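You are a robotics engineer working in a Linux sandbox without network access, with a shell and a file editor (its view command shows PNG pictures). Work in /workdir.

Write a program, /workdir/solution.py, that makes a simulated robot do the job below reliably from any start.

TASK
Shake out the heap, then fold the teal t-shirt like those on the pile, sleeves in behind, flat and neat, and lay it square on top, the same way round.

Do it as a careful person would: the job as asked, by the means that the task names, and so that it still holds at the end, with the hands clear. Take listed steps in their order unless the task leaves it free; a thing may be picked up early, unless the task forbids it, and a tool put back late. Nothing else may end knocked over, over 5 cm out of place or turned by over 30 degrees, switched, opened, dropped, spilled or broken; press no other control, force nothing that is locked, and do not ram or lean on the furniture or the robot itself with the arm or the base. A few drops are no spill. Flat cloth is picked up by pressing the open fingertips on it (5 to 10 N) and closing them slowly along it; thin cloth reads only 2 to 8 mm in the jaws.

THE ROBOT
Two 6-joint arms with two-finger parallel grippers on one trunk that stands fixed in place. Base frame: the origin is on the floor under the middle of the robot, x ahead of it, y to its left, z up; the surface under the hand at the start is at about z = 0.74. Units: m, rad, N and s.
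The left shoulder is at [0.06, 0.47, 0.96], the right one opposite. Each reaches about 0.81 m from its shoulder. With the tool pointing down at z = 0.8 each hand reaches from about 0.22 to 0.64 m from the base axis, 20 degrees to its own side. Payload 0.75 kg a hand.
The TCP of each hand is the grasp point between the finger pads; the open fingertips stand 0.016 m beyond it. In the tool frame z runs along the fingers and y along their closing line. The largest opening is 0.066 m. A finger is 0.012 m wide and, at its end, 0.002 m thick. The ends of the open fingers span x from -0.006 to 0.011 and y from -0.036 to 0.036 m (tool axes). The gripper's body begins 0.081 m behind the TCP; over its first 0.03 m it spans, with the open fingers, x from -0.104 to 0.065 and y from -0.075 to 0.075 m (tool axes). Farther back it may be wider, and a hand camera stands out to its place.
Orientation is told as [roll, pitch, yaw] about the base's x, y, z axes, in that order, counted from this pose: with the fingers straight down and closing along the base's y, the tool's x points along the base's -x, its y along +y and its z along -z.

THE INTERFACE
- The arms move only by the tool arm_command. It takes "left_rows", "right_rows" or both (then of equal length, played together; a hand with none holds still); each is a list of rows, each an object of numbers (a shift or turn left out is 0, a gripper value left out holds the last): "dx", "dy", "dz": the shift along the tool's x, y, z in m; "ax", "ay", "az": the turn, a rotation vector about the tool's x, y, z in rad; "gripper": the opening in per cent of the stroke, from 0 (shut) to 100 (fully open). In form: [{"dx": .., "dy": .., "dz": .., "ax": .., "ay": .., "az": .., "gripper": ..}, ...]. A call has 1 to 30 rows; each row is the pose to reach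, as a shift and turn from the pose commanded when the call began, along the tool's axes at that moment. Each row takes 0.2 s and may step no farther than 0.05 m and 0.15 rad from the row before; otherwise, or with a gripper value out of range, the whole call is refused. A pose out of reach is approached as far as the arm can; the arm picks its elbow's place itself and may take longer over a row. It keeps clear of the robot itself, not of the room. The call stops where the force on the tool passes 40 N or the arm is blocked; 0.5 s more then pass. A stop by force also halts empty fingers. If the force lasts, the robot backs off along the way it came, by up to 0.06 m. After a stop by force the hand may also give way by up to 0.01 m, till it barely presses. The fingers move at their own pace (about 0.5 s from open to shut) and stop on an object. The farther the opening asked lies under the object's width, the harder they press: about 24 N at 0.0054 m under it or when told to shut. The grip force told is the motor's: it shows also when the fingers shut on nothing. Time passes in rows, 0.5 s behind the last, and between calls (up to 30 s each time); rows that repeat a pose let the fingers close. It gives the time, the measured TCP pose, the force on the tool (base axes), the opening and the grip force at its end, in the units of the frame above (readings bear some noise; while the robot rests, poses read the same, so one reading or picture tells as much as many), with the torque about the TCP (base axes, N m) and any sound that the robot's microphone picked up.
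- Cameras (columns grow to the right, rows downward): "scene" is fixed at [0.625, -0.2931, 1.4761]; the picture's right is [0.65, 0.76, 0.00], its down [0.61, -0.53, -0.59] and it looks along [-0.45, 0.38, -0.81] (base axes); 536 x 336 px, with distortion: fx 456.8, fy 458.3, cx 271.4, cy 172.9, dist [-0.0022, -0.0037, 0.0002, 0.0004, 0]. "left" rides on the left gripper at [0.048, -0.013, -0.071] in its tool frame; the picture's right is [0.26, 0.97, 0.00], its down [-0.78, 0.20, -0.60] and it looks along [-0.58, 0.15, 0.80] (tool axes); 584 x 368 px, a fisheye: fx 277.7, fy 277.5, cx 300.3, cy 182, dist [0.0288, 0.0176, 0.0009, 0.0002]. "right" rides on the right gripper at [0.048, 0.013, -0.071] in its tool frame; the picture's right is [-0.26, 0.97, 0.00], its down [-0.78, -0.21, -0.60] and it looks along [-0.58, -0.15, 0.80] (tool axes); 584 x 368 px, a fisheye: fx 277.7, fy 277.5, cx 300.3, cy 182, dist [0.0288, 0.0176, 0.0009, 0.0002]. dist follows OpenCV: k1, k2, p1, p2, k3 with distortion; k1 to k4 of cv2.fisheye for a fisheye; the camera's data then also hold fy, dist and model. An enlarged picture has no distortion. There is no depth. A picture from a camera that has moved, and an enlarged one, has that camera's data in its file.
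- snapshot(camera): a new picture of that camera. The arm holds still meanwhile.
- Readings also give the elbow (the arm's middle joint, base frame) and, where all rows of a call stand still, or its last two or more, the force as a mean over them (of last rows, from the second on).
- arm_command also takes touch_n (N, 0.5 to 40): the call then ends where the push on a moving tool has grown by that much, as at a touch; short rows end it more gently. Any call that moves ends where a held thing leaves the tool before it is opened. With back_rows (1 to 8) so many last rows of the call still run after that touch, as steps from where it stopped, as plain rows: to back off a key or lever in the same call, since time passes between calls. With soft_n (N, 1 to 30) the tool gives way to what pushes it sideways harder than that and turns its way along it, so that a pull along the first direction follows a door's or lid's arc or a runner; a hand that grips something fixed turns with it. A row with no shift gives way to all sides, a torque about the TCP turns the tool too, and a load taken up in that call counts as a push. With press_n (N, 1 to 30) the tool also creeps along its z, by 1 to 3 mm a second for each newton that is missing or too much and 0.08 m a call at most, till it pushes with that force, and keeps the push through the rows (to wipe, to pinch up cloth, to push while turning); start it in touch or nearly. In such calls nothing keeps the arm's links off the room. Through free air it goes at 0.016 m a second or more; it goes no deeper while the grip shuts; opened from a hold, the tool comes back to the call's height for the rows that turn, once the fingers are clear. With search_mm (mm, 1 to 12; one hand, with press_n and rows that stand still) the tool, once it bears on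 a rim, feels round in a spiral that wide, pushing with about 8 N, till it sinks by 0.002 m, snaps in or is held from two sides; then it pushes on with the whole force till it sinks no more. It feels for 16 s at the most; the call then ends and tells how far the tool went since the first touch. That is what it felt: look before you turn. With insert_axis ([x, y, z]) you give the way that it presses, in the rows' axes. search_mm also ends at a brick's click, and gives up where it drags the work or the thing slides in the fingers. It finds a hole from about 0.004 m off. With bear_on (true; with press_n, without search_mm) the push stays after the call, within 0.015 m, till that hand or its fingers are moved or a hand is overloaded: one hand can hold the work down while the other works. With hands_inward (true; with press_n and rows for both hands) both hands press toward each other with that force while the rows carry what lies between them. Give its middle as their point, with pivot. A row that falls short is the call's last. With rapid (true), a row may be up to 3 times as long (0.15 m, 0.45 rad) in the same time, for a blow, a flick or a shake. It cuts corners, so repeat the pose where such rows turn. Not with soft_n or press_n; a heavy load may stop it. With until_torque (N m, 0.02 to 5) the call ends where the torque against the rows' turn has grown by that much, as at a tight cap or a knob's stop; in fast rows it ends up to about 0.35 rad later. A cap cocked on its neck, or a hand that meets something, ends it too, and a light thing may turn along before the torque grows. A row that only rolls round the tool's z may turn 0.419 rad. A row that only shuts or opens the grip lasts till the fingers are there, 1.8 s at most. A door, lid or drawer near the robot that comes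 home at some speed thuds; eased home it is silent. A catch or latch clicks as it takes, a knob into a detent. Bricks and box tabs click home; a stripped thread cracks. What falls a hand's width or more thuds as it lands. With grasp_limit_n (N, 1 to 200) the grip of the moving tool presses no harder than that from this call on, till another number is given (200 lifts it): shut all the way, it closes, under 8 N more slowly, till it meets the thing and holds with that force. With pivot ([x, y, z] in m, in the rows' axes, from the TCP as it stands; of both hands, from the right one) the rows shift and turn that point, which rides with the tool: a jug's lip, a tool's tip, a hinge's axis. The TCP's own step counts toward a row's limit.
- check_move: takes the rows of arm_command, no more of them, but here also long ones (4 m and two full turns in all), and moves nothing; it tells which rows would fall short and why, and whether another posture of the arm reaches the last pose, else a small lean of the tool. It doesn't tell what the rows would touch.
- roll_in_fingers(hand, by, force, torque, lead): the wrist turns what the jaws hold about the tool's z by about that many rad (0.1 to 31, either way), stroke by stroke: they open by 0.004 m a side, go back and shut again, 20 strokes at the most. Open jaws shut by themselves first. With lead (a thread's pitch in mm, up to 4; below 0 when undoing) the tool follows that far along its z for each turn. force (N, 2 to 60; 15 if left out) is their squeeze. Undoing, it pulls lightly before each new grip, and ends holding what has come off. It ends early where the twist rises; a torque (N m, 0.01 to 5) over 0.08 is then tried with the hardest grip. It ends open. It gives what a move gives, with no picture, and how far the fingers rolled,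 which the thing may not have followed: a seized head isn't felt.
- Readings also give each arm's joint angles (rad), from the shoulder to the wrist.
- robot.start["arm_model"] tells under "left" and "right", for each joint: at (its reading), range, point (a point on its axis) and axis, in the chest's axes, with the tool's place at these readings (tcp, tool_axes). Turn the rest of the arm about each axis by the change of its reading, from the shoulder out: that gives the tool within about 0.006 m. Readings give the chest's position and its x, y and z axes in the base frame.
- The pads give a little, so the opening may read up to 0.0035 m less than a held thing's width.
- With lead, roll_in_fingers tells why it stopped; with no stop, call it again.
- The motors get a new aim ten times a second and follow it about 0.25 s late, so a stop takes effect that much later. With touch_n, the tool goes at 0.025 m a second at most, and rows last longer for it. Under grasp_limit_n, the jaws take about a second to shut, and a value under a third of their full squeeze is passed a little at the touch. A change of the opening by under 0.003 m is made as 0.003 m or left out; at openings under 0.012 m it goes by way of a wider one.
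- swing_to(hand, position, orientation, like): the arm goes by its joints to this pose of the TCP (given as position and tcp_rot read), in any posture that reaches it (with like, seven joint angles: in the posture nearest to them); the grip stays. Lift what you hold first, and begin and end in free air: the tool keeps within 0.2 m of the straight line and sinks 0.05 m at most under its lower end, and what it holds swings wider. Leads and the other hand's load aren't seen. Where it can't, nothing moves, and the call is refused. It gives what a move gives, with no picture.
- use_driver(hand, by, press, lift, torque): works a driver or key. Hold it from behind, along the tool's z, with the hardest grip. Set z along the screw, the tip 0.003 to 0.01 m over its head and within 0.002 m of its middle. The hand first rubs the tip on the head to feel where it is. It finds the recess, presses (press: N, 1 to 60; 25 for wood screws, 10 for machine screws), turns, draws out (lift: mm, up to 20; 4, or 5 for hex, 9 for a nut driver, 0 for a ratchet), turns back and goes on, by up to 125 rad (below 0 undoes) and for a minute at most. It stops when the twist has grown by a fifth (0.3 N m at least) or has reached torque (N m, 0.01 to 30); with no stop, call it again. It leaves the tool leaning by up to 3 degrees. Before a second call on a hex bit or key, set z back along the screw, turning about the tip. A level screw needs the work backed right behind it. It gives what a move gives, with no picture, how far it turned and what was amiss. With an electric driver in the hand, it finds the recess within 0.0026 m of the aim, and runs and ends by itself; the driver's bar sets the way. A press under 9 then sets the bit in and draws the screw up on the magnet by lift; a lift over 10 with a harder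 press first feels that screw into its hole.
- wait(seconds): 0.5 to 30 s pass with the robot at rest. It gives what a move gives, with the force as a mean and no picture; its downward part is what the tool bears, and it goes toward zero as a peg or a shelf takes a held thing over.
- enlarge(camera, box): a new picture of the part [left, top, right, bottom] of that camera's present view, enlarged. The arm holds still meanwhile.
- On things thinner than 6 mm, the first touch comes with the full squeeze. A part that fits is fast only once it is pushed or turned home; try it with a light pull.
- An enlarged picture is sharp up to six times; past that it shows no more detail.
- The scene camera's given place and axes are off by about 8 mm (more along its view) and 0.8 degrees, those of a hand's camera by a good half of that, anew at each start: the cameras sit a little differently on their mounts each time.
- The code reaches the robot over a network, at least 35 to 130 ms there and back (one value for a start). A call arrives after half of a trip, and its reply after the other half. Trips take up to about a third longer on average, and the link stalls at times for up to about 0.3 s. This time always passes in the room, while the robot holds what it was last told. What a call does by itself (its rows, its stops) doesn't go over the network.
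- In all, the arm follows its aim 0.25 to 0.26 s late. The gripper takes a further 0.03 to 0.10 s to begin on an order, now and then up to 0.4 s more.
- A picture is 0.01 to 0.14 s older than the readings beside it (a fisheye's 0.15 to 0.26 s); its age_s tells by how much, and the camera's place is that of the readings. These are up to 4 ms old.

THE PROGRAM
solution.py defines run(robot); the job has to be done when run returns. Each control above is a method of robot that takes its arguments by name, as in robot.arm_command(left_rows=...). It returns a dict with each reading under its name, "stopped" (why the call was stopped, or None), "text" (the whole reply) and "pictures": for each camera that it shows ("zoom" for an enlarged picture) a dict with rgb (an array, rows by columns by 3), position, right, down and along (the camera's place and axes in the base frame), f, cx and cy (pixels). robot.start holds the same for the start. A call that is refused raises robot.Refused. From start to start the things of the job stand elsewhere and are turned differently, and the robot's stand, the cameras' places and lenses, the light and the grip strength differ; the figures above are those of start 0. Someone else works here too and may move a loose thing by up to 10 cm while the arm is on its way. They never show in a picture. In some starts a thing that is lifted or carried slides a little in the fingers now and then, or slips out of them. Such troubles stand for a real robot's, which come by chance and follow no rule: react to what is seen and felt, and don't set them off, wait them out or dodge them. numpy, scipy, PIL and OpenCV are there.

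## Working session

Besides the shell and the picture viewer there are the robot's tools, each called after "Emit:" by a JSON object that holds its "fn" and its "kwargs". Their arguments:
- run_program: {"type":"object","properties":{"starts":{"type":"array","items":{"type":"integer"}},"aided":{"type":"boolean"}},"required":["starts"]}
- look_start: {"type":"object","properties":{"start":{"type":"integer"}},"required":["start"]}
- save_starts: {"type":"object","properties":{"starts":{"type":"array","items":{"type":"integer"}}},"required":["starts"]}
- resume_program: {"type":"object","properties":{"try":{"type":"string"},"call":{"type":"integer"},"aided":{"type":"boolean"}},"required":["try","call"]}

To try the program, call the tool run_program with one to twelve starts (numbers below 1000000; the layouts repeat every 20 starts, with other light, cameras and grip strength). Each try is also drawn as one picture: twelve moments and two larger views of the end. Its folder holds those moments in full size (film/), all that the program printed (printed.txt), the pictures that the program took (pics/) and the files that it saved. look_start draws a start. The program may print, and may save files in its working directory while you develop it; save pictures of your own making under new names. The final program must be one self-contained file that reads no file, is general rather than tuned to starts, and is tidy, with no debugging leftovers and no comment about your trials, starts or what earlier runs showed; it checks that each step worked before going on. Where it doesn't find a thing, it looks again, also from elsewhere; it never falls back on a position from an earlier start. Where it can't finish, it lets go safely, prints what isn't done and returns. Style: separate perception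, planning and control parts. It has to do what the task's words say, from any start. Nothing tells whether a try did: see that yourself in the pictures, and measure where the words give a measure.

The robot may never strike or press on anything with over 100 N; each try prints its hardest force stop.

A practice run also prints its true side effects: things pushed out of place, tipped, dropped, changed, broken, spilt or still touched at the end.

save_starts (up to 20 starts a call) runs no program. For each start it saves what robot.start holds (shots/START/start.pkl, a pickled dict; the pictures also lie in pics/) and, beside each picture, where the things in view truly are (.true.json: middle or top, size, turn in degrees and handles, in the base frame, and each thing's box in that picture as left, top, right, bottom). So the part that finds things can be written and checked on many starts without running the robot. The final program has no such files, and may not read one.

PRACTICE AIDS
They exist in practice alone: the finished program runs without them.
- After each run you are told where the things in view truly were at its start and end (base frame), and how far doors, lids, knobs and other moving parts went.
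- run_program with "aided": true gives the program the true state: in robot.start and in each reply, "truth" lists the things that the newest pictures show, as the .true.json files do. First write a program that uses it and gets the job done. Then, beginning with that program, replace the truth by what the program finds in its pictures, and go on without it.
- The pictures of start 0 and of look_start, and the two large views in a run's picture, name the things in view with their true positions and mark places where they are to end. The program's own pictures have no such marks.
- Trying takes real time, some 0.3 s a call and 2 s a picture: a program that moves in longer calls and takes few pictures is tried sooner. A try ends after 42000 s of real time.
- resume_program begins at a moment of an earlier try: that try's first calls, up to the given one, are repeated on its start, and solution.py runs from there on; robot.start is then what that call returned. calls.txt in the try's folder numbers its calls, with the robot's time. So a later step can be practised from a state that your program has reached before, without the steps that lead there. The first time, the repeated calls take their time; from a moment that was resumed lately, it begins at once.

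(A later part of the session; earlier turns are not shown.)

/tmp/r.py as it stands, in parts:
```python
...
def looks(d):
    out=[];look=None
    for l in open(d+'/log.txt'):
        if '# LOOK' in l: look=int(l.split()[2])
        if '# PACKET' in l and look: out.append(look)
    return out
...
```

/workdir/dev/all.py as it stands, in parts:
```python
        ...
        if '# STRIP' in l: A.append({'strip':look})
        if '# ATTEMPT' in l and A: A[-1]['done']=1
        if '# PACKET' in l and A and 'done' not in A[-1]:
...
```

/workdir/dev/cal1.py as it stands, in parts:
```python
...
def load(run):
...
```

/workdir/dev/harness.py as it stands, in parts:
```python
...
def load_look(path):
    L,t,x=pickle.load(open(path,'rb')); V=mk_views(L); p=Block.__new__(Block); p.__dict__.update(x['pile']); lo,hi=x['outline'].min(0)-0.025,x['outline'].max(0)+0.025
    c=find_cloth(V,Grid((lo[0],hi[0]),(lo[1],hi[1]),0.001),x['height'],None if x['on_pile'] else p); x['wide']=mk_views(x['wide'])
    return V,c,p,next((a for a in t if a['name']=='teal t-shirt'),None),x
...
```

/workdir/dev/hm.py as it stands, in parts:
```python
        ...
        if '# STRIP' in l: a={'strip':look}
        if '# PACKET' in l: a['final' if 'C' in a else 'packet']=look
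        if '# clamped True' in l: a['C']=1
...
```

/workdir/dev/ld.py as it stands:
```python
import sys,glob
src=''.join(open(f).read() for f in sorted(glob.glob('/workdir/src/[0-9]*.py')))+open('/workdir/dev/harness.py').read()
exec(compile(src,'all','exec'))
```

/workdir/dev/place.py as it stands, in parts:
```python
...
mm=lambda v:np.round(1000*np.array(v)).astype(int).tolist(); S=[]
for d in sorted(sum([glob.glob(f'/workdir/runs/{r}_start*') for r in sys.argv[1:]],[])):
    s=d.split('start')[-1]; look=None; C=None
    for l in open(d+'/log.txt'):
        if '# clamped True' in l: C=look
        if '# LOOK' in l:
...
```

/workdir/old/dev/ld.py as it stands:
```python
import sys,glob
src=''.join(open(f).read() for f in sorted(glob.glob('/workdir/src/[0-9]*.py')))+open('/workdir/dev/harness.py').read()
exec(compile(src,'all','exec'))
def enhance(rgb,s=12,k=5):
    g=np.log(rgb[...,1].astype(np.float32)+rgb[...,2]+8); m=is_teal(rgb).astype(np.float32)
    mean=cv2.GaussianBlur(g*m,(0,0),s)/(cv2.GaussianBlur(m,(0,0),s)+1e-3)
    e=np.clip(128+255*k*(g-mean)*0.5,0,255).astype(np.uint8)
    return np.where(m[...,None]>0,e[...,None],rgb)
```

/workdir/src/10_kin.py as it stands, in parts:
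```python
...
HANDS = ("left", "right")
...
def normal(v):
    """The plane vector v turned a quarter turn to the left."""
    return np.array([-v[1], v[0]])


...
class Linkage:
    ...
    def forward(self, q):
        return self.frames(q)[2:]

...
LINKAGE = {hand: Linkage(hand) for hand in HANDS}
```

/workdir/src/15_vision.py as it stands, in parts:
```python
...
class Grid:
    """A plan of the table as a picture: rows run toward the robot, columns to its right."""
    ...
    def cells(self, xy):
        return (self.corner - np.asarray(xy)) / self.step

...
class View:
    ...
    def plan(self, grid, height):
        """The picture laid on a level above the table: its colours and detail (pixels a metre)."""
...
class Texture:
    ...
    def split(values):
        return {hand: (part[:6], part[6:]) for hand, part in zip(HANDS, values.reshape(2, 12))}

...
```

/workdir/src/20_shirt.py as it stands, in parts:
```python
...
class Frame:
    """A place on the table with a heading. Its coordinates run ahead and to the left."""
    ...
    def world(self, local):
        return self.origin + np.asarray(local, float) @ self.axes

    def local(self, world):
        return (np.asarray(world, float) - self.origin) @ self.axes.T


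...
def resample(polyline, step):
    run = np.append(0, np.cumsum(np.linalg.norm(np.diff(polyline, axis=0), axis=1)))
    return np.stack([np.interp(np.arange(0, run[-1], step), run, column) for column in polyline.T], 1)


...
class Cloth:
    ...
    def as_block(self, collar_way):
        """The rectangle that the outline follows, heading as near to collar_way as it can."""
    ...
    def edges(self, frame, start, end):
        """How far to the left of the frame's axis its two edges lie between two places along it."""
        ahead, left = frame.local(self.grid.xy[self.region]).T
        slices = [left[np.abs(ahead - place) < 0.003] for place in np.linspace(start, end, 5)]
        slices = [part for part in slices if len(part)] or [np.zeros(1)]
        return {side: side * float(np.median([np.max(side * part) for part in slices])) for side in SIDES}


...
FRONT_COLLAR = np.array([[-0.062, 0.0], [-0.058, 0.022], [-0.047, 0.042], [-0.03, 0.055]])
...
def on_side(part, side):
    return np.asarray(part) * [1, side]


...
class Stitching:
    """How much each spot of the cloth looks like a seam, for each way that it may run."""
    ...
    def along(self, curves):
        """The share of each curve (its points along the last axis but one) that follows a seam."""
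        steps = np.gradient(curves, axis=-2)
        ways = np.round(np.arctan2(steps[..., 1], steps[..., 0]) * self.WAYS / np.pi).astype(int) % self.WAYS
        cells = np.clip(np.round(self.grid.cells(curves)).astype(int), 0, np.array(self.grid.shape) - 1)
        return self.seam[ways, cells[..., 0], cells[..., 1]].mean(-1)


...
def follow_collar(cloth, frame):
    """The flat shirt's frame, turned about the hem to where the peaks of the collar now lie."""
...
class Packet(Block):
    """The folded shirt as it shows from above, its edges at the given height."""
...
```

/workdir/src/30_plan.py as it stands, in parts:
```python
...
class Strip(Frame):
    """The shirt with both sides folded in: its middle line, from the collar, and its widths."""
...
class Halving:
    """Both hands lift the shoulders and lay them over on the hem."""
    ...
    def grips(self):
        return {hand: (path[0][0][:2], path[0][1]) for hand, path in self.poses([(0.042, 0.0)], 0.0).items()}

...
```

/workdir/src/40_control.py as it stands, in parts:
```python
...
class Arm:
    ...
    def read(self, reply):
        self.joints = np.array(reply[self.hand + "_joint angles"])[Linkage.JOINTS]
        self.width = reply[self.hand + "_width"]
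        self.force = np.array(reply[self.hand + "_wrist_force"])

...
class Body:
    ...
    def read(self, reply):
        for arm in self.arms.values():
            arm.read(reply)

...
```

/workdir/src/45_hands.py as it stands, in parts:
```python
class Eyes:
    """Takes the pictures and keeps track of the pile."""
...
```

View /workdir/m.png

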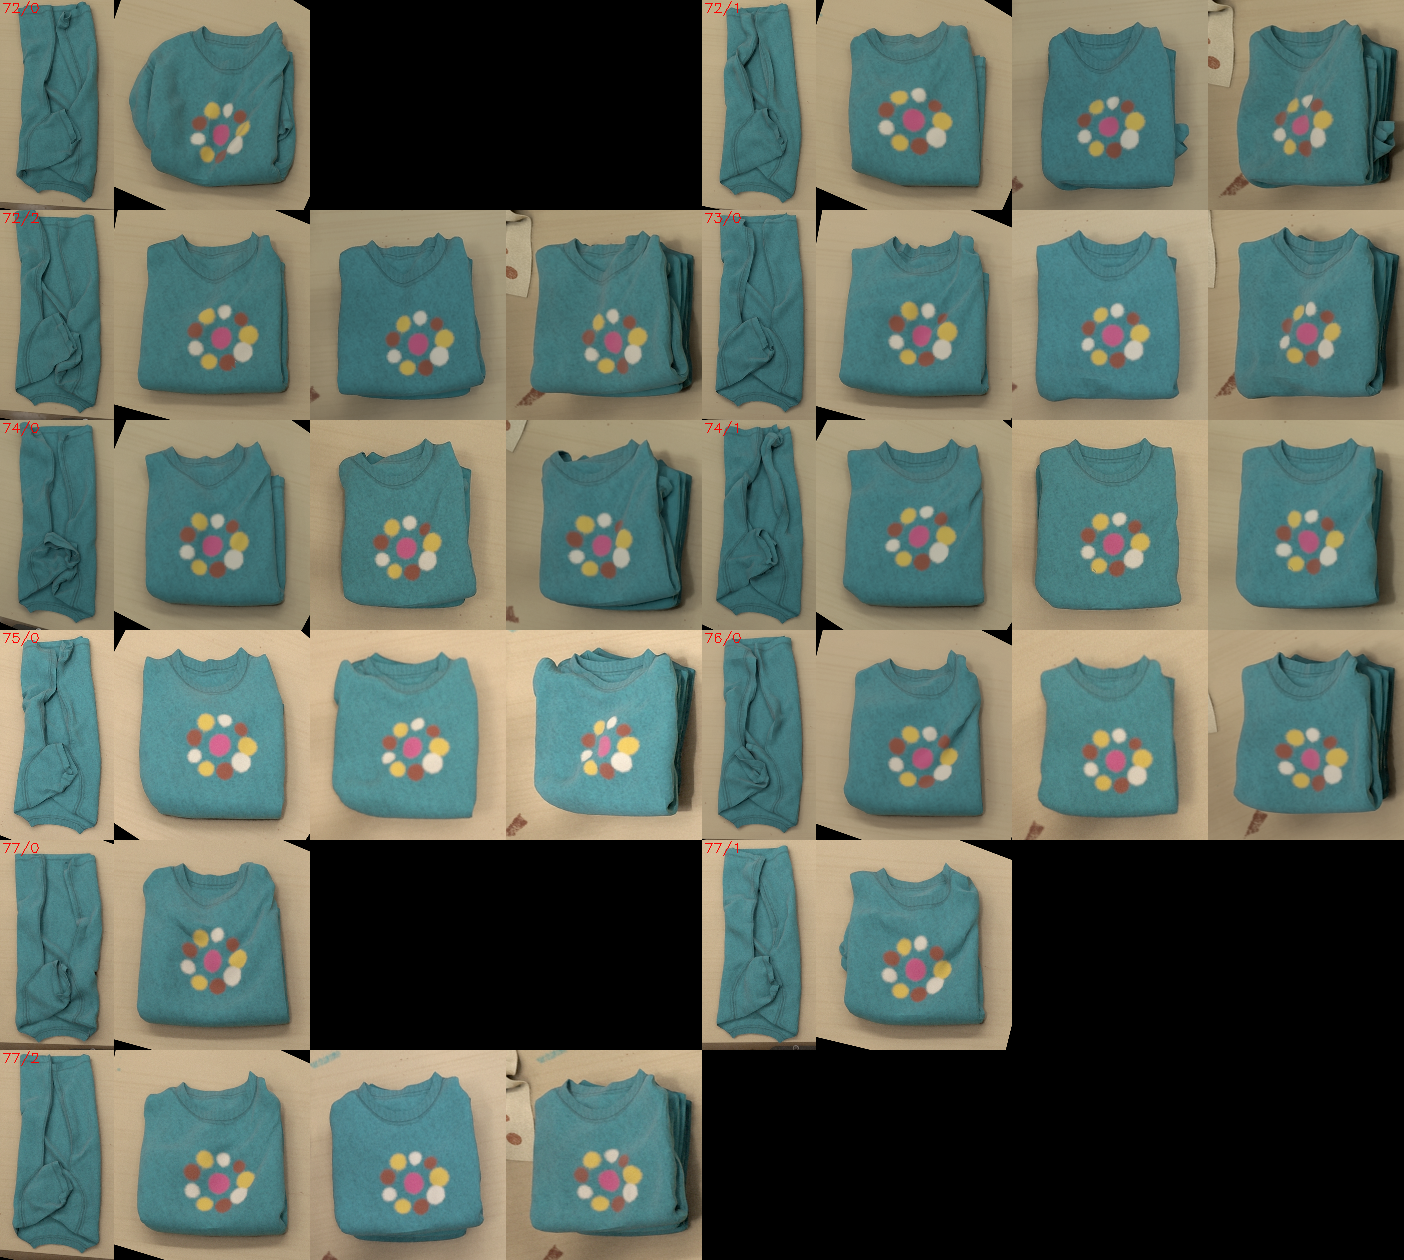

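```bash
cd /workdir && python3 dev/all.py 056 78 79 80 81 82 83
```

```text
(no output)
```

View /workdir/m.png

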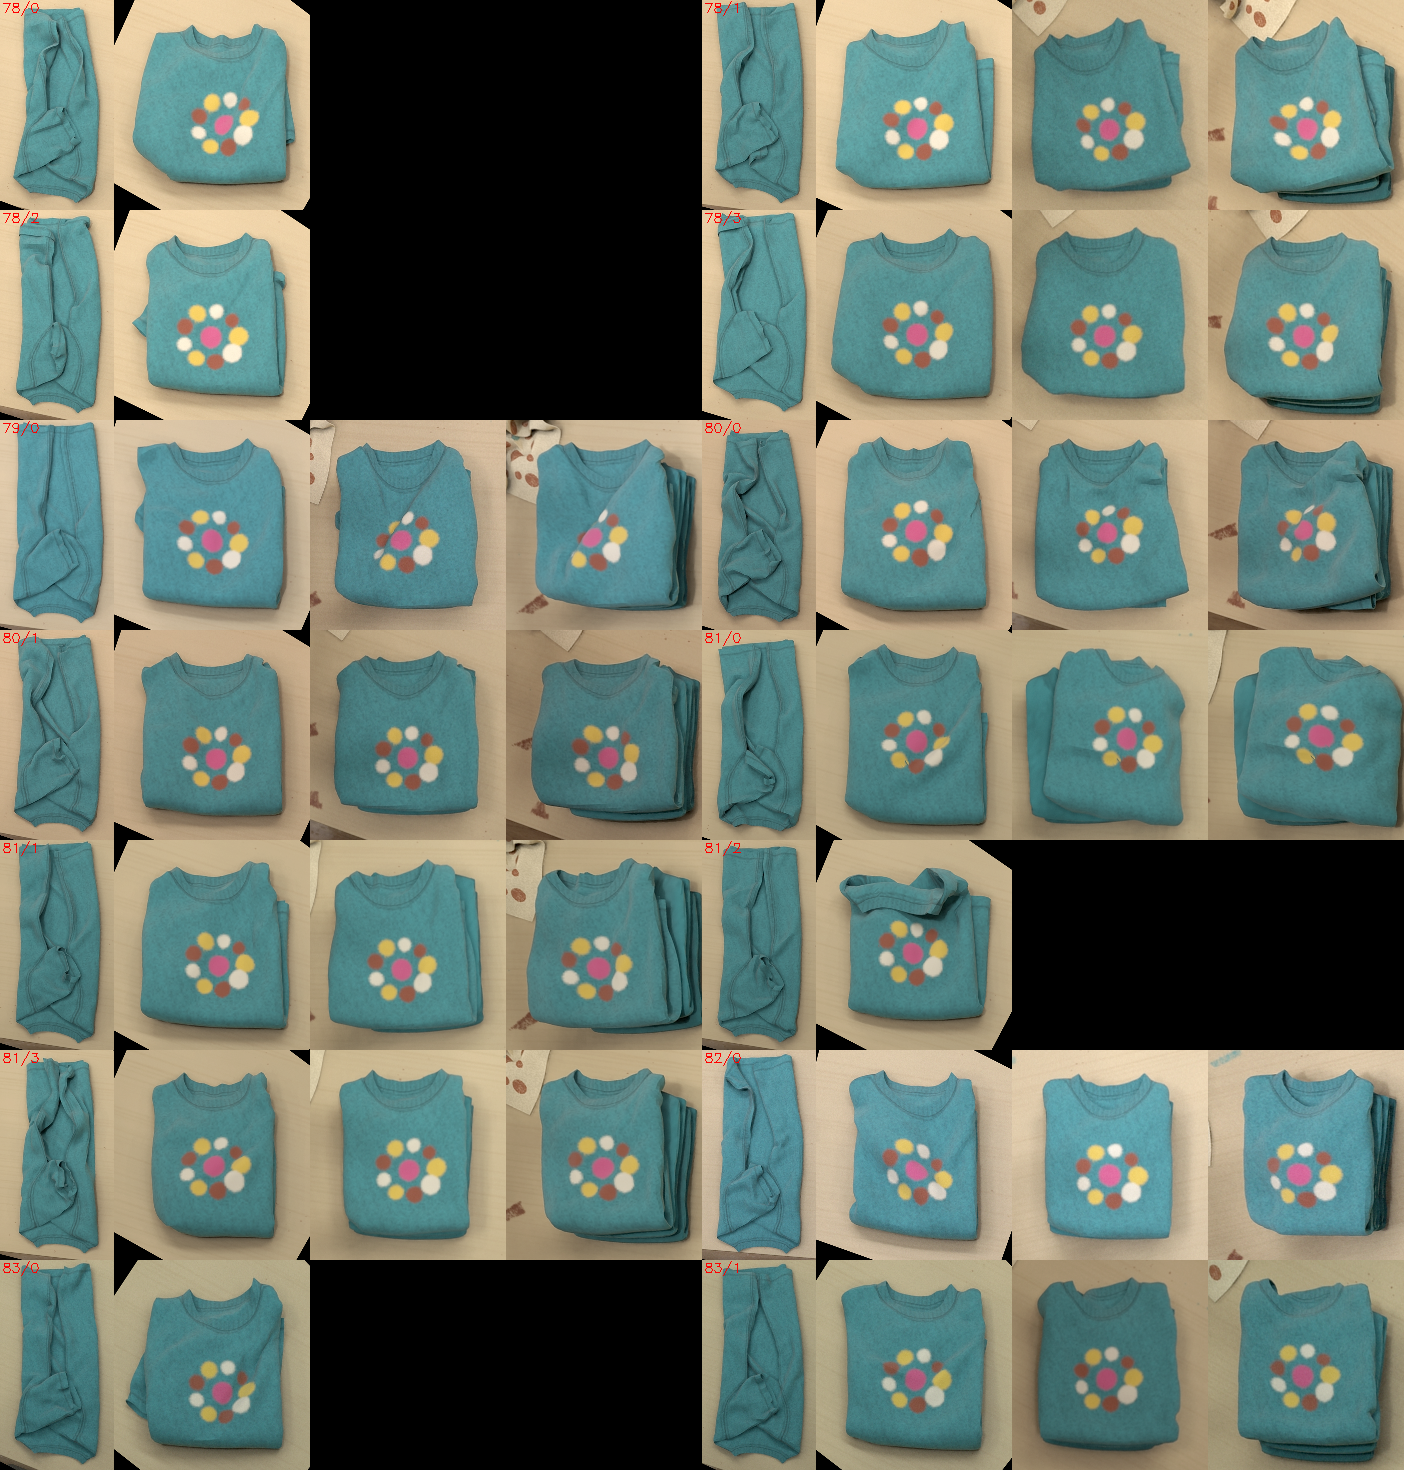

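View /workdir/runs/056_start78/film.png

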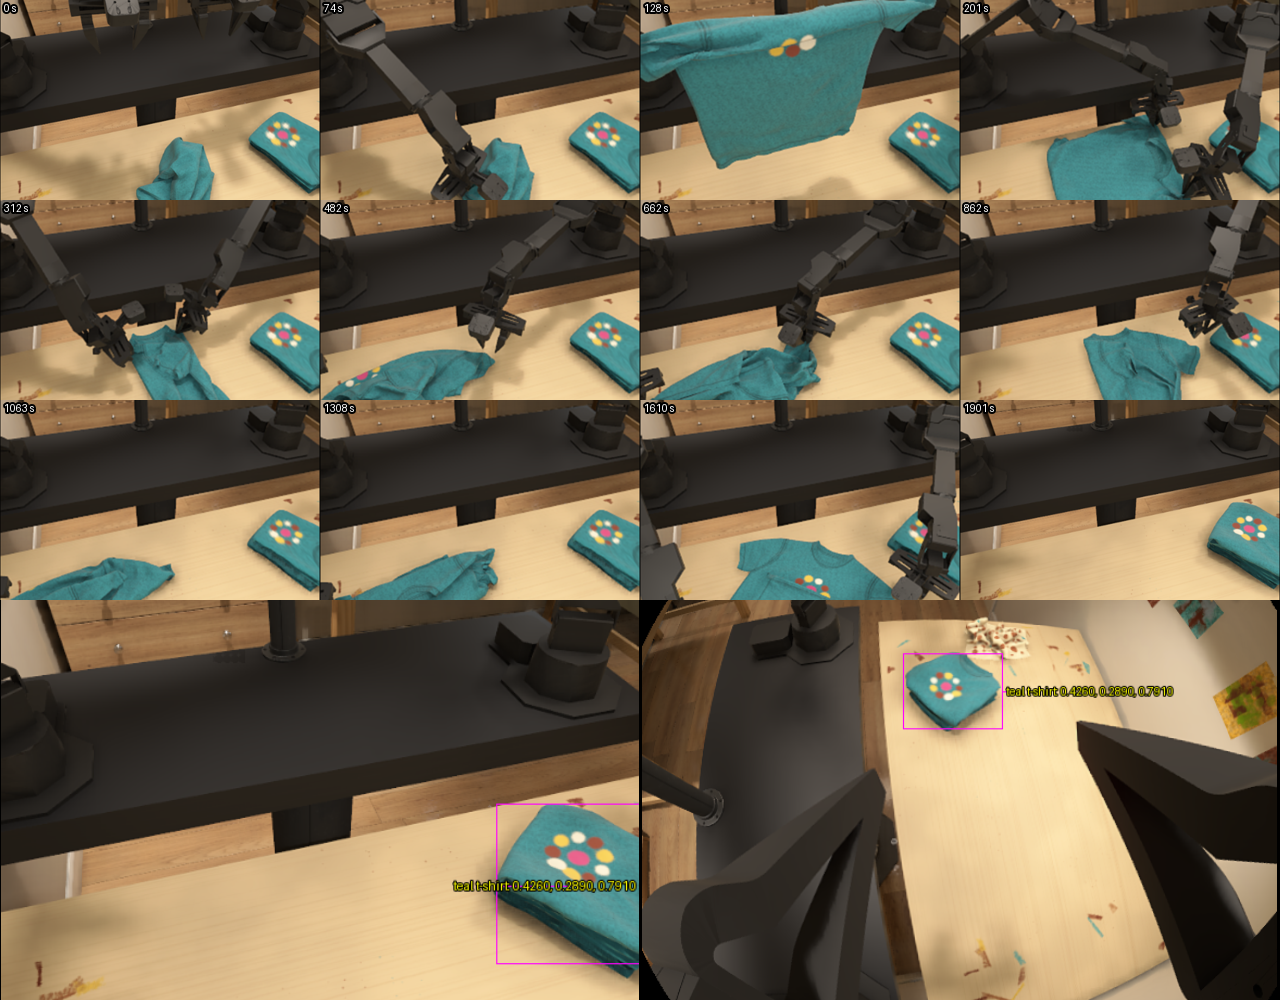

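```bash
cd /workdir && for f in dev/v35.py dev/v36.py dev/e37.py dev/p37.py dev/e38.py dev/p38.py dev/e43.py dev/p43.py dev/v51.py dev/v52.py; do echo "--- $f"; head -c 1300 $f; done; cat dev/st.py; python3 - <<'E'
exec(open('/workdir/dev/ld.py').read())
for h in HANDS: print(h,LINKAGE[h].forward(Eyes.OVERLOOK[h]))
V,c,p,t,x=load_look(sorted(glob.glob('/workdir/runs/056_start79/views_*.pkl'))[-1]); print([v.position for v in V])
E
```

```text
--- dev/v35.py
def vary(n):
    VARIANT.update([dict(),dict(trail_at=0.15,trail_top=0.10),dict(trail_top=0.14),dict(flank_first=False)][n%4])
--- dev/v36.py
def vary(n):
    VARIANT.update(flank_at=(-0.385,-0.345)[n%2], cuff=(0.0,0.035)[n//2%2], depth=(0.02,0.028)[n%3==0], trail_top=(0.1,0.1,0.125)[n%3])
--- dev/e37.py
import glob
SRC=('036_start22',240)
P=dict(inward=0.018,high=0.08,touch=0.055,low=0.02,depth=0.024)
exec(open('/workdir/dev/p37.py').read())
def shot(tag):
    r=R()
    o=r.enlarge(camera='scene',box=[60,100,400,336]); cv2.imwrite(f'x_{r.n}_{tag}_s.png',o['pictures']['zoom']['rgb'][...,::-1])
    for h in HANDS: cv2.imwrite(f'x_{r.n}_{tag}_{h[0]}.png',r.snapshot(camera=h)['pictures'][h]['rgb'][...,::-1])
    t=r.shirt(); r.note(tag,t.get('top_z'),t.get('centre'),t.get('corners'),t.get('neck'))
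def tpose(c,hand,share,height,inward=0.0,tilt=None):
    tip,axes=c.pose(hand,share,height,tilt); f=Frame((0,0),c.packet.angle+share*c.turn)
    return tip-np.append(f.axes[1],0)*OUTER[hand]*inward,axes
def run(robot):
    j=load_job(robot,*SRC); r=R(); V,cl,p,t,x=load_look(f'/workdir/runs/{SRC[0]}/views_{SRC[1]}.pkl')
    VARIANT['depth']=P['depth']
    pk=Packet(cl,np.array([1,0.])); pile=j.eyes.pile; c=Carry(pk,pile); b=j.body; top=pile.height
    j.hands.clamp(c); shot('a')
    experiment(j,c,b,top)
    views=j.eyes.overlook(); Packet(j.eyes.close_up(views,pile.corners(0.04),pile.height+0.022)[1],pile.axes[0]); shot('z')
    r.note('END',r.clock,list(r.things.values()))
--- dev/p37.py
def experiment(j,c,b,top):
    w=P['inward']
    b.move({h:[tpose(c,h,0,0.035,0.7*w,c.first_tilt[h]),tpose(c,h,0.03,top+P['high']-0.01,w,0.8)] for h in HANDS},0.12,rest=1); shot('b')
    b.move({h:[tpose(c,h,s*c.share,top+P['high'],w,0.8 if h=='left' else None) for s in (0.25,0.6,1.0)] for h in HANDS},0.12,rest=1); shot('c')
    b.move({h:[tpose(c,h,c.share,top+P['touch'],w),tpose(c,h,c.share,top+0.6*P['touch']+0.4*P['low'],0.5*w),tpose(c,h,c.share,top+P['low'],0.002)] for h in HANDS},0.08,rest=1); shot('d')
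    b.move({h:c.withdrawal(h,1.0) for h in HANDS},0.08,{h:0.04 for h in HANDS})
--- dev/e38.py
import glob
exec(open('/workdir/dev/p38.py').read())
def shot(tag):
    r=R()
    o=r.enlarge(camera='scene',box=[60,100,400,336]); cv2.imwrite(f'x_{r.n}_{tag}_s.png',o['pictures']['zoom']['rgb'][...,::-1])
    for h in HANDS: cv2.imwrite(f'x_{r.n}_{tag}_{h[0]}.png',r.snapshot(camera=h)['pictures'][h]['rgb'][...,::-1])
    t=r.shirt(); p=[x for k,x in r.things.items() if k.startswith('folded') and x['centre'][2]>0.76]
    F=Frame(p[0]['centre'][:2],np.radians(p[0]['yaw']+90)) if p and t['centre'][1]>0.12 else KEEP['pk']
    loc=lambda q:r3([*F.local(q[:2]),q[2]])
    r.note(tag,t.get('top_z'),loc(t.get('centre')),[loc(q) for q in t.get('corners')],'neck',loc(t.get('neck')))
class C2:
    def __init__(s,pk,pile):
        s.packet,s.pile=pk,pile; s.toward={'left':P.get('toward_l',-np.pi/2),'right':P['toward']}
        s.edges={h:np.array([a,pk.cloth.edges(pk,a-0.015,a+0.015)[OUTER[h]]]) for h,a in zip(HANDS,P['ahead'])}
        s.first_tilt={'left':P['tl'],'right':P['tr']}; s.top=pile.height+0.01
    jaws=Carry.jaws
    def frame(s,u):
        end=s.pile.world([P['aim'],P.get('aim_left',0)]); mid=end-s.pile.axes[1]*P.get('stage',0.17)
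        return Frame((1-u)**2*s.packet.origin+2*u*(1-u)*mid+u*u*end,s.packet.angle+min(1,u/0.6)*wrap(s.pile.angle-s.packet.angle))
    def over(s,u,l--- dev/p38.py
SRC=('036_start22',240)
P=dict(ahead=(0.04,0.03),toward=1.1,toward_l=-1.25,tl=0.66,tr=0.78,depth=0.032,first=0.012,nosweep=1.0,slack=0.002,aim=-0.01,aim_left=-0.035,stage=0.15,press=0.009)
KEYS=np.array([(-0.105,0.15,0.7),(-0.105,0.125,0.7),(-0.06,0.09,0.6),(-0.02,0.05,0.4),(0,0.025,0.3),(0,0.012,0)])
def key(u): return [np.interp(u,np.arange(len(KEYS)),k) for k in KEYS.T]
def lay(c,h,u,top):
    f,z,r=key(u); return c.pose(h,1,f,top+z,r,np.interp(u,[1,4],[0.95,1.0]) if h=='right' else 0.85,turn=0.3*(h=='right'))
def experiment(j,c,b,top):
    clamp2(j,c); shot('a')
    b.move({h:[c.pose(h,0,-0.005,0.035,0.2),c.pose(h,0,-0.04,0.1,0.5,0.85),c.pose(h,0.03,-0.07,top+0.15,0.7,0.85)] for h in HANDS},0.15,rest=1); shot('b')
    b.move({h:[c.pose(h,s,-0.07-0.035*s,top+0.15,0.7,0.85+0.1*(s==1)*(h=='right'),turn=0.3*s*(h=='right')) for s in (0.3,0.65,1.0)] for h in HANDS},0.15,rest=2); shot('c')
    U=np.arange(0.25,5.01,0.25); Q=[LINKAGE['right'].inverse(*lay(c,'right',u,top)) for u in U]; n=next((i for i,q in enumerate(Q) if q[2]<0.3),len(U)); R().note('reach',n,len(U),np.array(Q)[::3])
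    b.move({h:[lay(c,h,u,top) for u in U[:n]] for h in HANDS},0.1,rest=1); shot('d')
    withdraw(c,b,['right'])
    if n<len(U): b.move({'left':[lay(c,'left',u,top) for u in U[n:]]},0.1,rest=1)
    with--- dev/e43.py
import glob
def shot(tag,hands=HANDS):
    r=R()
    o=r.enlarge(camera='scene',box=P.get('box',[60,60,440,336])); cv2.imwrite(f'x_{r.n}_{tag}_s.png',o['pictures']['zoom']['rgb'][...,::-1])
    for h in hands: cv2.imwrite(f'x_{r.n}_{tag}_{h[0]}.png',r.snapshot(camera=h)['pictures'][h]['rgb'][...,::-1])
    t=r.shirt(); F=KEEP['F']
    loc=lambda q:r3([*F.local(q[:2]),q[2]-0.74])
    r.note(tag,t.get('top_z'),'corners',[loc(q) for q in t.get('corners')],'own',[loc(q) for q in t.get('own_corners')],'neck',loc(t.get('neck')),[(x['centre'],x.get('yaw')) for k,x in r.things.items() if k.startswith('folded')])
def run(robot):
    exec(open('/workdir/dev/p43.py').read(),globals())
    j=load_job(robot,*SRC); r=R(); V,cl,p,t,x=load_look(f'/workdir/runs/{SRC[0]}/views_{SRC[1]}.pkl'); r.note('P',P)
    experiment(j,j.body,cl)
    r.note('END',r.clock,[(x['centre'],x.get('yaw')) for x in r.things.values()])
--- dev/p43.py
SRC=('053_start65',228)
P=dict(box=[330,60,536,250])
def experiment(j,b,cl):
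    H=j.hands; V=load_look(f'/workdir/runs/{SRC[0]}/views_{SRC[1]}.pkl')[0]
    pk=Packet(V,cl,np.array([1.,0]),0.02); KEEP['F']=pk
    c=j.clamp(pk); pile=j.eyes.pile
    b.move(c.lift(),0.15); b.move(c.across(),0.15,rest=3); KEEP['F']=Frame(pile.world([0.004,0]),pile.angle)
    d=c.descent(); b.move({h:p[:3] for h,p in d.items()},0.1); b.move({h:p[3:] for h,p in d.items()},0.1,rest=1); H.unclamp()
    j.eyes.look_at_pile(); shot('e',[])
    top=0.042
    def pats(ax,opening,rows,cols):
        def at(a,l,h): return above(pile.world([a,l]),top+h),ax
        b.travel({'left':at(rows[0],cols[0],0.09)},{'left':opening})
        for i,a in enumerate(rows):
            for l in cols[::(-1)**i]:
                b.move({'left':[(above(b.arms['left'].goal[0],top+0.055),ax),at(a,l,0.055),at(a,l,0.003)]},0.2)
        b.move({'left':[at(a,l,0.07)]},0.2)
    pats(tool_axes(pile.angle,0.7),0.035,(0.03,-0.005,-0.04,-0.07),(0.04,-0.04))
    j.eyes.look_at_pile(); shot('f',[])
    pats(tool_axes(pile.angle-np.pi/2,0.0),0.03,(0.01,-0.05),(0.065,0.022,-0.022,-0.065))
    j.eyes.look_at_pile(); shot('g',[])
    r=R(); r.wait(seconds=10); shot('h',[])
--- dev/v51.py
def vary(n):
    VARIANT.update([dict(pinch=-0.36,flank=-0.01),dict(pinch=-0.335,flank=-0.01),dict(pinch=-0.31,flank=-0.01)][n%3])
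    Job.SLACKS=(0.0,); LIMIT[0]=60*60
--- dev/v52.py
def vary(n):
    Job.SLACKS=(0.0,0.002); LIMIT[0]=105*60
    if n%12 in (0,5):
        f=Packet.faults
        Packet.faults=lambda s,p,slack,stacked=False: (f(s,p,slack,stacked)[:0]+['forced']*stacked) if slack in (0.0,0.005) else f(s,p,slack,stacked)
# flat / after flanks / after right sleeve / strip, for each attempt
exec(open('/workdir/dev/ld.py').read())
rows=[]
for d in sorted(glob.glob(f'/workdir/runs/{sys.argv[1]}_start*')):
    s=d.split('start')[-1]; looks=[]; A=[]
    if len(sys.argv)>2 and s not in sys.argv[2:]: continue
    for l in open(d+'/log.txt'):
        if '# LOOK' in l: looks.append(int(l.split()[2]))
        if '# STRIP' in l: A.append(looks[-4:])
    if not A: continue
    a=A[-1]; F=Frame(*pickle.load(open(f"{d}/state_{a[-1]}.pkl",'rb'))['keep']['flat']); row=[]
    nxt=[n for n in looks if n>a[-1]][:1]
    for n,w in zip(a[1:]+nxt,(0.23,0.23,0.15,0.15)):
        V,c,p,t,x=load_look(f"{d}/views_{n:03d}.pkl"); G=Grid((-0.24,0.24),(-w,w),0.0012); G.xy=Frame(F.world([-0.21,0]),F.angle+np.pi).world(G.xy)
        im=V[int(os.environ.get("CAM",0))].plan(G,0.008)[0]; im=np.ascontiguousarray(enhance(im,25,4)[...,::-1]); cv2.putText(im,s,(2,14),0,0.5,(0,0,255)); row.append(im)
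    rows.append(np.hstack(row))
W=max(r.shape[1] for r in rows)
cv2.imwrite('/workdir/m.png',np.vstack([np.pad(r,((0,0),(0,W-r.shape[1]),(0,0))) for r in rows]))
left (array([0.29 , 0.189, 1.395]), array([[-0.312, -0.926,  0.214],
       [-0.502, -0.03 , -0.864],
       [ 0.807, -0.377, -0.455]]))
right (array([ 0.258, -0.193,  1.381]), array([[-0.293,  0.917,  0.271],
       [ 0.635, -0.025,  0.772],
       [ 0.715,  0.398, -0.575]]))
[array([0.268, 0.244, 1.488]), array([ 0.238, -0.233,  1.464])]
```

```bash
cd /workdir && cat > dev/att.py <<'E'
exec(open('/workdir/dev/ld.py').read())
import re
def attempts(*runs):
    out=[]
    for d in sorted(sum([glob.glob(f'/workdir/runs/{r}_start*') for r in runs],[])):
        s=d.split('start')[-1]; A=[]; looks=[]; H=False
        for l in open(d+'/log.txt'):
            if '# LOOK' in l: look=int(l.split()[2]); looks.append(look)
            if '# STRIP' in l: A.append({'d':d,'strip':look,'name':f'{s}/{len(A)}','stages':looks[-4:],'piles':[]})
            if '# HALVE' in l: H=True
            if '# pinched' in l and H: A[-1]['pinch']=eval(l.split('pinched')[1]); H=False
            if '# ATTEMPT' in l and A: A[-1]['done']=1
            if '# PACKET' in l and A and 'done' not in A[-1]:
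                if 'C' in A[-1]: A[-1]['final']=look; A[-1]['piles'].append(look)
                else: A[-1].setdefault('packet',look); A[-1]['last_packet']=look
            if '# clamped True' in l: A[-1]['C']=1
        out+=A
    return out
def look(a,n): return load_look(f"{a['d']}/views_{(a[n] if isinstance(n,str) else n):03d}.pkl")
def flat_of(a): return Frame(*pickle.load(open(f"{a['d']}/state_{a['strip']}.pkl",'rb'))['keep']['flat'])
def tile(V,F,h,xr,w,step,text='',k=0,enh=False):
    G=Grid(xr,(-w,w),step); G.xy=F.world(G.xy); im=V[k].plan(G,h)[0]
    im=enhance(im,25,4) if enh else (255*(im/255.)**0.75).astype(np.uint8)
    im=np.ascontiguousarray(im[...,::-1]); cv2.putText(im,text,(2,12),0,0.45,(0,0,255)); return im
def sheet(T,n):
    T=T+[T[0]*0]*(-len(T)%n); cv2.imwrite('/workdir/m.png',np.vstack([np.hstack(T[i:i+n]) for i in range(0,len(T),n)]))
mm=lambda v:' '.join('%4d'%x for x in np.round(1000*np.ravel(v)))
def collar_of(V,c,pk,h):
    collar = resample(np.vstack([on_side(FRONT_COLLAR, -1)[:0:-1], FRONT_COLLAR]), 0.004)
    places = np.mgrid[-0.02:0.021:0.004, -0.04:0.041:0.004].reshape(2, -1).T + [pk.length / 2, 0]
    seams = Stitching(V, c, h - 0.008).along(pk.world(collar + places[:, None])); return places[seams > seams.max() - 0.03].mean(0)
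E
cat > dev/q.py <<'E'
exec(open('/workdir/dev/att.py').read())
print('name  | strip edges (robot-left, robot-right) at .05 .10 .15 .2 .28 .38 | neck | pinch w | collar y, print y (strip frame) | packet edges at collar end, mid, fold | offset')
for a in attempts('053','056'):
    if 'packet' not in a: continue
    V,c,p,t,x=look(a,'strip'); F=flat_of(a); st=Strip(c,F); R_=Frame(st.origin,st.angle+np.pi)
    E=[list(c.edges(R_,u-0.005,u+0.005).values()) for u in (0.05,0.1,0.15,0.2,0.28,0.38)]
    try: neck=R_.local(follow_collar(c,st).origin)[1]
    except Trouble: neck=0.099
    V,c,p,t,x=look(a,'packet'); pk=Packet(V,c,R_.axes[0],0.02); col=collar_of(V,c,pk,0.02)
    P=[list(c.edges(R_,u-0.005,u+0.005).values()) for u in (0.35,0.28,0.22)]
    print(a['name'],'|',mm(np.array(E)[:,0]),'/',mm(-np.array(E)[:,1]),'|',mm(neck),'|',mm([10*q[2] for q in a['pinch']]),'|',mm([R_.local(pk.world(col))[1],R_.local(c.printed.mean(0))[1]]),'|',mm(np.array(P)[:,0]),'/',mm(-np.array(P)[:,1]),'|',mm(col[1]),mm(np.degrees(R_.angle)/1000))
E
python3 dev/q.py
```

```text
name  | strip edges (robot-left, robot-right) at .05 .10 .15 .2 .28 .38 | neck | pinch w | collar y, print y (strip frame) | packet edges at collar end, mid, fold | offset
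60/0 |   92   80   76   77   77   91 /   78   84   87   86   88   84 |    7 |   30   18 |    0   -7 |   96   90   79 /   83   96   98 |   -2   17
61/0 |   94   84   75   69   71   72 /   83   85   83   83   76   60 |    3 |   28   20 |   27    5 |  108   93   82 /   70   80   86 |    4   13
64/0 |   95   88   77   73   68   76 /   91   90   86   83   75   71 |   -8 |   29   29 |    0   -9 |   97   89   83 /   88   93   95 |   -6   -1
65/0 |   88   81   77   78   78   82 /   77   83   86   85   86   76 |    6 |   23   21 |   17  -18 |  105   84   74 /   75   94  104 |    0    4
67/0 |   96   87   79   74   68   74 /   91   83   83   81   76   65 |   -4 |   20   18 |   -1    1 |   95  100   95 /   81   88   91 |  -13   10
68/0 |   88   84   79   77   80   83 /   77   83   85   85   85   78 |    2 |   32   64 |  -14  -14 |   73   83   84 /   79   88   99 |  -20    5
69/0 |   93   88   81   81   77   80 /   85   89   92   90   85   73 |    5 |   28   20 |   22    9 |  101   95   85 /   73   85   89 |    6   11
70/0 |   84   76   70   65   74   70 /   78   77   74   73   74   69 |    2 |   35   23 |   -3  -13 |   76   75   69 /   75   88   94 |   -6    4
71/0 |   90   81   83   86   84   88 /   86   88   90   89   92   86 |    1 |   24   19 |    2    4 |   96   94   94 /   93  106   97 |    4   11
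72/0 |   84   85   80   79   73   82 /   80   84   86   88   85   78 |   -6 |   14   42 |    4  -12 |   57  114  113 /   80   91  103 |  -25    3
72/1 |   87   81   76   72   76   70 /   77   84   88   85   74   63 |    1 |   66   21 |   33    0 |  102   94   86 /   75   82   92 |   11    5
72/2 |   91   89   85   81   80   88 /   84   92   92   87   90   81 |    2 |   21   53 |    4  -10 |   97   99  103 /   82   88   91 |   -4    4
73/0 |   96   93   90   86   81   85 /   90   93   94   95   92   81 |   -4 |   24   28 |  -13  -19 |   83   85   88 /   93  100  105 |  -11    3
74/0 |   85   87   81   76   78   81 /   79   83   82   84   83   78 |   10 |   20   56 |   16   -1 |   95   93   93 /   73   87   88 |   10   16
74/1 |   94   90   85   79   75   78 /   87   91   91   88   84   68 |    2 |   24   44 |    4  -13 |   97   92   91 /   84   92   97 |   -6   17
75/0 |   95   89   80   73   76   77 /   85   90   92   88   79   67 |    4 |   23   29 |   26  -12 |  111  103   95 /   72   95  105 |    3   13
76/0 |   90   87   81   77   73   77 /   83   86   89   89   85   71 |   -2 |   29   29 |   -3  -20 |   82   82   78 /   80   92  103 |  -14    2
77/0 |   91   89   86   88   86   92 /   84   87   84   92   95   82 |   -9 |   50   39 |   -2   -7 |   95   93   95 /   84   97  107 |   -5    2
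77/1 |   93   86   80   75   76   78 /   83   88   88   88   80   68 |    7 |   29   51 |    0   -6 |   95   97   90 /   78   85   93 |  -10    0
77/2 |   94   95   89   85   77   81 /   87   92   94   94   88   76 |   -1 |   53   48 |    5   -3 |  100  105  108 /   84   90   95 |   -6    5
78/0 |   95   87   75   68   73   73 /   81   84   86   87   78   59 |   10 |   19   37 |   11  -12 |   99  111  114 /   79   86   96 |  -14   13
78/1 |   79   92   87   81   80   90 /   82   89   92   94   91   81 |    3 |   20   53 |   25  -10 |   94   99   99 /   71   99  104 |   12    7
78/2 |   90   83   78   76   78   82 /   79   84   89   91   89   73 |    6 |   29   41 |   16    2 |   95   93   90 /   69   85   89 |    3   11
78/3 |   86   96   92   87   79   88 /   91   95   98   98   97   81 |    0 |   19   43 |   21   -8 |  106  107  107 /   88  106  115 |    0    9
79/0 |   94   92   86   88   88   85 /   86   95   97   98   92   81 |    2 |   27   19 |    5   -9 |  102   97   84 /   86  103  109 |    2    8
80/0 |   87   89   87   83   79   72 /   86   89   92   92   85   67 |    7 |   25   34 |   19   -5 |  102   97   92 /   74   94  105 |    1   10
80/1 |   93   87   85   80   70   83 /   85   89   92   93   89   75 |   -2 |   31   17 |   10   -3 |  106  100   99 /   81   89   92 |   -1   11
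81/0 |   90   89   84   82   79   86 /   87   91   92   93   89   76 |    5 |   35   21 |   11   -8 |   98   86   80 /   81   96  102 |   -4    9
81/1 |   90   88   84   80   83   82 /   80   86   88   91   90   76 |    8 |   21   24 |   23   -9 |   98  102   92 /   72   88  101 |   -1    9
81/2 |   91   86   80   77   81   79 /   79   86   87   88   86   76 |    4 |   21   24 |  -17   -8 |   86   81   74 /   74   95  102 |  -20    9
81/3 |   83   79   76   75   61   66 /   84   83   79   73   70   65 |   -6 |   28   24 |   22  -15 |   89   81   71 /   68   84   95 |   -1    7
82/0 |   91   87   85   77   80   77 /   86   83   87   89   87   73 |   -5 |   59   24 |    0  -10 |   91   77   76 /   81   85   94 |   -6    5
83/0 |   92   87   78   78   75   79 /   86   87   89   88   84   74 |    0 |   19   32 |   -2  -18 |   92   96  110 /   84   87   97 |  -18   21
83/1 |  101   93   85   82   76   80 /   90   93   93   93   89   73 |    3 |   21   37 |   12   -7 |  114   95   83 /   80   96  104 |  -11   17
```

```bash
cd /workdir && cat > dev/q.py <<'E'
exec(open('/workdir/dev/att.py').read())
T=[]
for a in sorted((a for a in attempts('053','056') if 'packet' in a),key=lambda a:a['pinch'][0][2]):
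    V,c,p,t,x=look(a,'strip'); F=flat_of(a); st=Strip(c,F); R_=Frame(st.origin,st.angle+np.pi)
    im=tile(V,R_,0.008,(-0.01,0.2),0.115,0.001,a['name']+' '+str([round(1000*q[2],1) for q in a['pinch']]),0,True); G=Grid((-0.01,0.2),(-0.115,0.115),0.001)
    H=Halving(c,st)
    for (pt,ax),q in zip(H.grips().values(),a['pinch']):
        for s in (1,-1):
            f=np.array(q[0][:2])+s*0.0165*ax[:2,1]; L=np.array([f+0.006*normal(ax[:2,1]),f-0.006*normal(ax[:2,1])])
            cv2.polylines(im,[np.round(G.cells(R_.local(L))[:,::-1]).astype(np.int32)],False,(0,0,255),1)
    T.append(im)
sheet(T,7)
E
python3 dev/q.py
```

```text
(no output)
```

View /workdir/m.png

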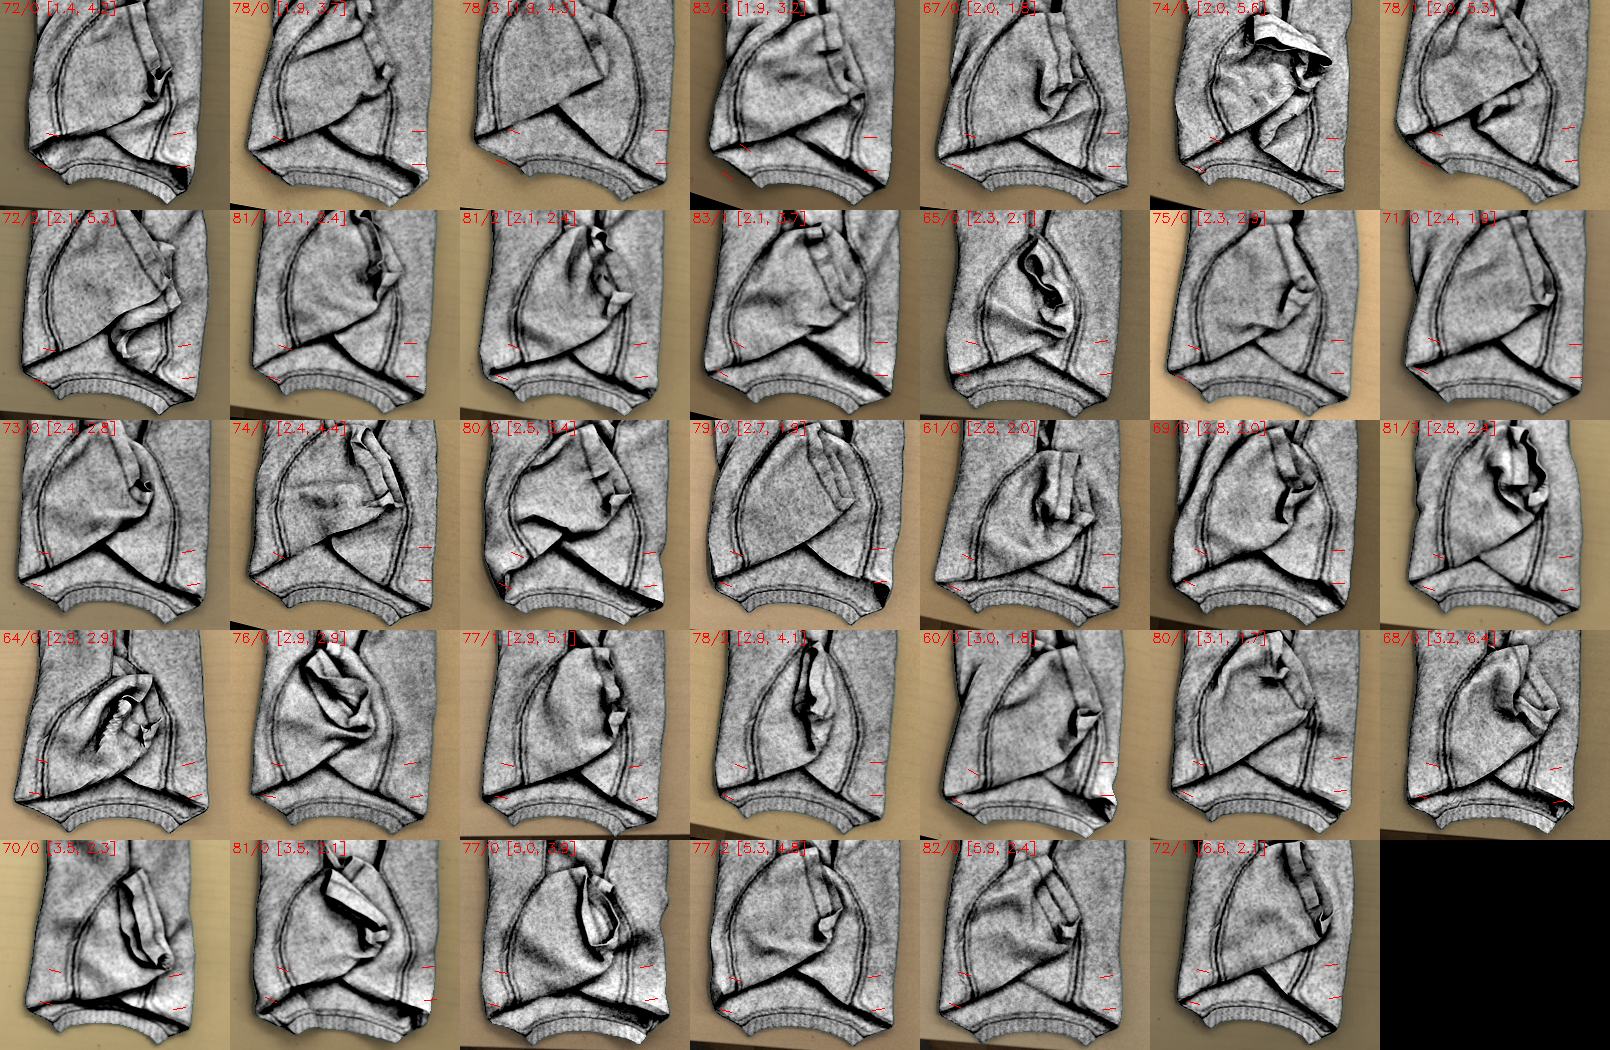

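```bash
cd /workdir && cat dev/hm.py; cat dev/hmap.py | head -40
```

```text
exec(open('/workdir/dev/ld.py').read())
def hmap(V,F,base,xr=(-0.13,0.13)):
    G=Grid(xr,(-0.115,0.115),0.001); G.xy=F.world(G.xy); hs=base+np.arange(-0.01,0.065,0.001); S=[]
    for h in hs:
        A=[]
        for v in V:
            g=np.log(v.plan(G,h)[0].astype(np.float32).sum(-1)+8); g=cv2.GaussianBlur(g,(0,0),1)-cv2.GaussianBlur(g,(0,0),4); A.append(g/np.sqrt(cv2.GaussianBlur(g*g,(0,0),5)+1e-6))
        S.append(cv2.GaussianBlur(A[0]*A[1],(0,0),8))
    S=ndimage.gaussian_filter1d(np.array(S),1,axis=0); return hs[S.argmax(0)]-base,S.max(0),G
def tile(V,F,base,h,text,xr=(-0.13,0.13)):
    H,Q,G=hmap(V,F,base,xr); im=cv2.applyColorMap(np.clip(H/0.05*255,0,255).astype(np.uint8),cv2.COLORMAP_JET); im[Q<0.2]=0
    for r in range(25,H.shape[0],35):
        for c in range(45,H.shape[1]-30,35):
            if Q[r,c]>0.2: cv2.putText(im,'%d'%round(1000*H[r,c]),(c-8,r+4),0,0.38,(0,0,0))
    cv2.putText(im,text,(2,12),0,0.45,(255,255,255))
    return np.hstack([im,enhance(V[1].plan(G,h)[0],40,3)[...,::-1]])
if __name__=='__main__':
  rows=[]
  for s in sys.argv[2:]:
    d=f'/workdir/runs/{sys.argv[1]}_start{s}'; a={}
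    for l in open(d+'/log.txt'):
        if '# LOOK' in l: look=int(l.split()[2])
        if '# STRIP' in l: a={'strip':look}
        if '# PACKET' in l: a['final' if 'C' in a else 'packet']=look
        if '# clamped True' in l: a['C']=1
    row=[]
    for k,base in (('packet',0.0),('final',0.042)):
        V,c,p,t,x=load_look(f"{d}/views_{a[k]:03d}.pkl"); row.append(tile(V,c.as_block(p.axes[0]),base,x['height'],f"{s} {t['top_z']-0.74-base:.3f}"))
    rows.append(np.hstack(row))
  cv2.imwrite('/workdir/m.png',np.vstack(rows))
# usage: hmap.py cols files... : stereo height maps
exec(open('/workdir/dev/ld.py').read())
def hmap(V,g,lo,hi):
    H=np.arange(lo,hi,0.001); S=[]
    for h in H:
        P=[]
        for v in V:
            c,d=v.plan(g,h); L=np.log(c.sum(-1,dtype=np.float32)+12); P.append(np.clip(cv2.GaussianBlur(L,(0,0),0.8)-cv2.GaussianBlur(L,(0,0),3),-0.04,0.04))
        B=lambda a:cv2.GaussianBlur(a,(0,0),7); S.append(B(P[0]*P[1])/np.sqrt(B(P[0]**2)*B(P[1]**2)+1e-12))
    S=np.array(S); return H[S.argmax(0)],S.max(0)
def htile(f,half=None):
    V,c,p,t,x=load_look(f); cen=(x['outline'].min(0)+x['outline'].max(0))/2; h=half or float(os.environ.get('BOX',0.16)); g=Grid(cen[0]+np.array([-h,h]),cen[1]+np.array([-h,h]),0.001)
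    base=0.042 if x['on_pile'] else 0; Z,s=hmap(V,g,base-0.005,base+0.06); im=cv2.applyColorMap(np.clip((Z-base)/0.05*255,0,255).astype(np.uint8),cv2.COLORMAP_JET); im[s<0.35]=40
    cv2.putText(im,f.split('/')[-2][4:]+':'+f[-7:-4]+(' top %.3f'%(t['top_z']-0.74-base) if t else ''),(5,15),0,0.5,(255,255,255))
    col=V[0].plan(g,base+min(x['height'],0.025))[0]; return np.vstack([im,col[...,::-1]])
if __name__=='__main__':
    I=[htile(f) for p in sys.argv[1:] for f in sorted(glob.glob(p))]; cv2.imwrite('m.png',np.hstack(I))
```

```bash
cd /workdir && cat > dev/hm3.py <<'E'
exec(open('/workdir/dev/att.py').read()); exec(open('/workdir/dev/hm.py').read().split('if __name__')[0])
T=[]
for a in attempts(sys.argv[1]):
    if a['name'] in sys.argv[2:]:
        for n,base in ((a['last_packet'],0),(a['piles'][0],0.042)):
            V,c,p,t,x=look(a,n); T.append(tile(V,c.as_block(p.axes[0]),base,x['height'],a['name']))
sheet(T,4)
E
python3 dev/hm3.py 056 79/0 72/1 72/2 73/0 75/0 80/0 80/1 74/1 82/0 83/1
```

```text
(no output)
```

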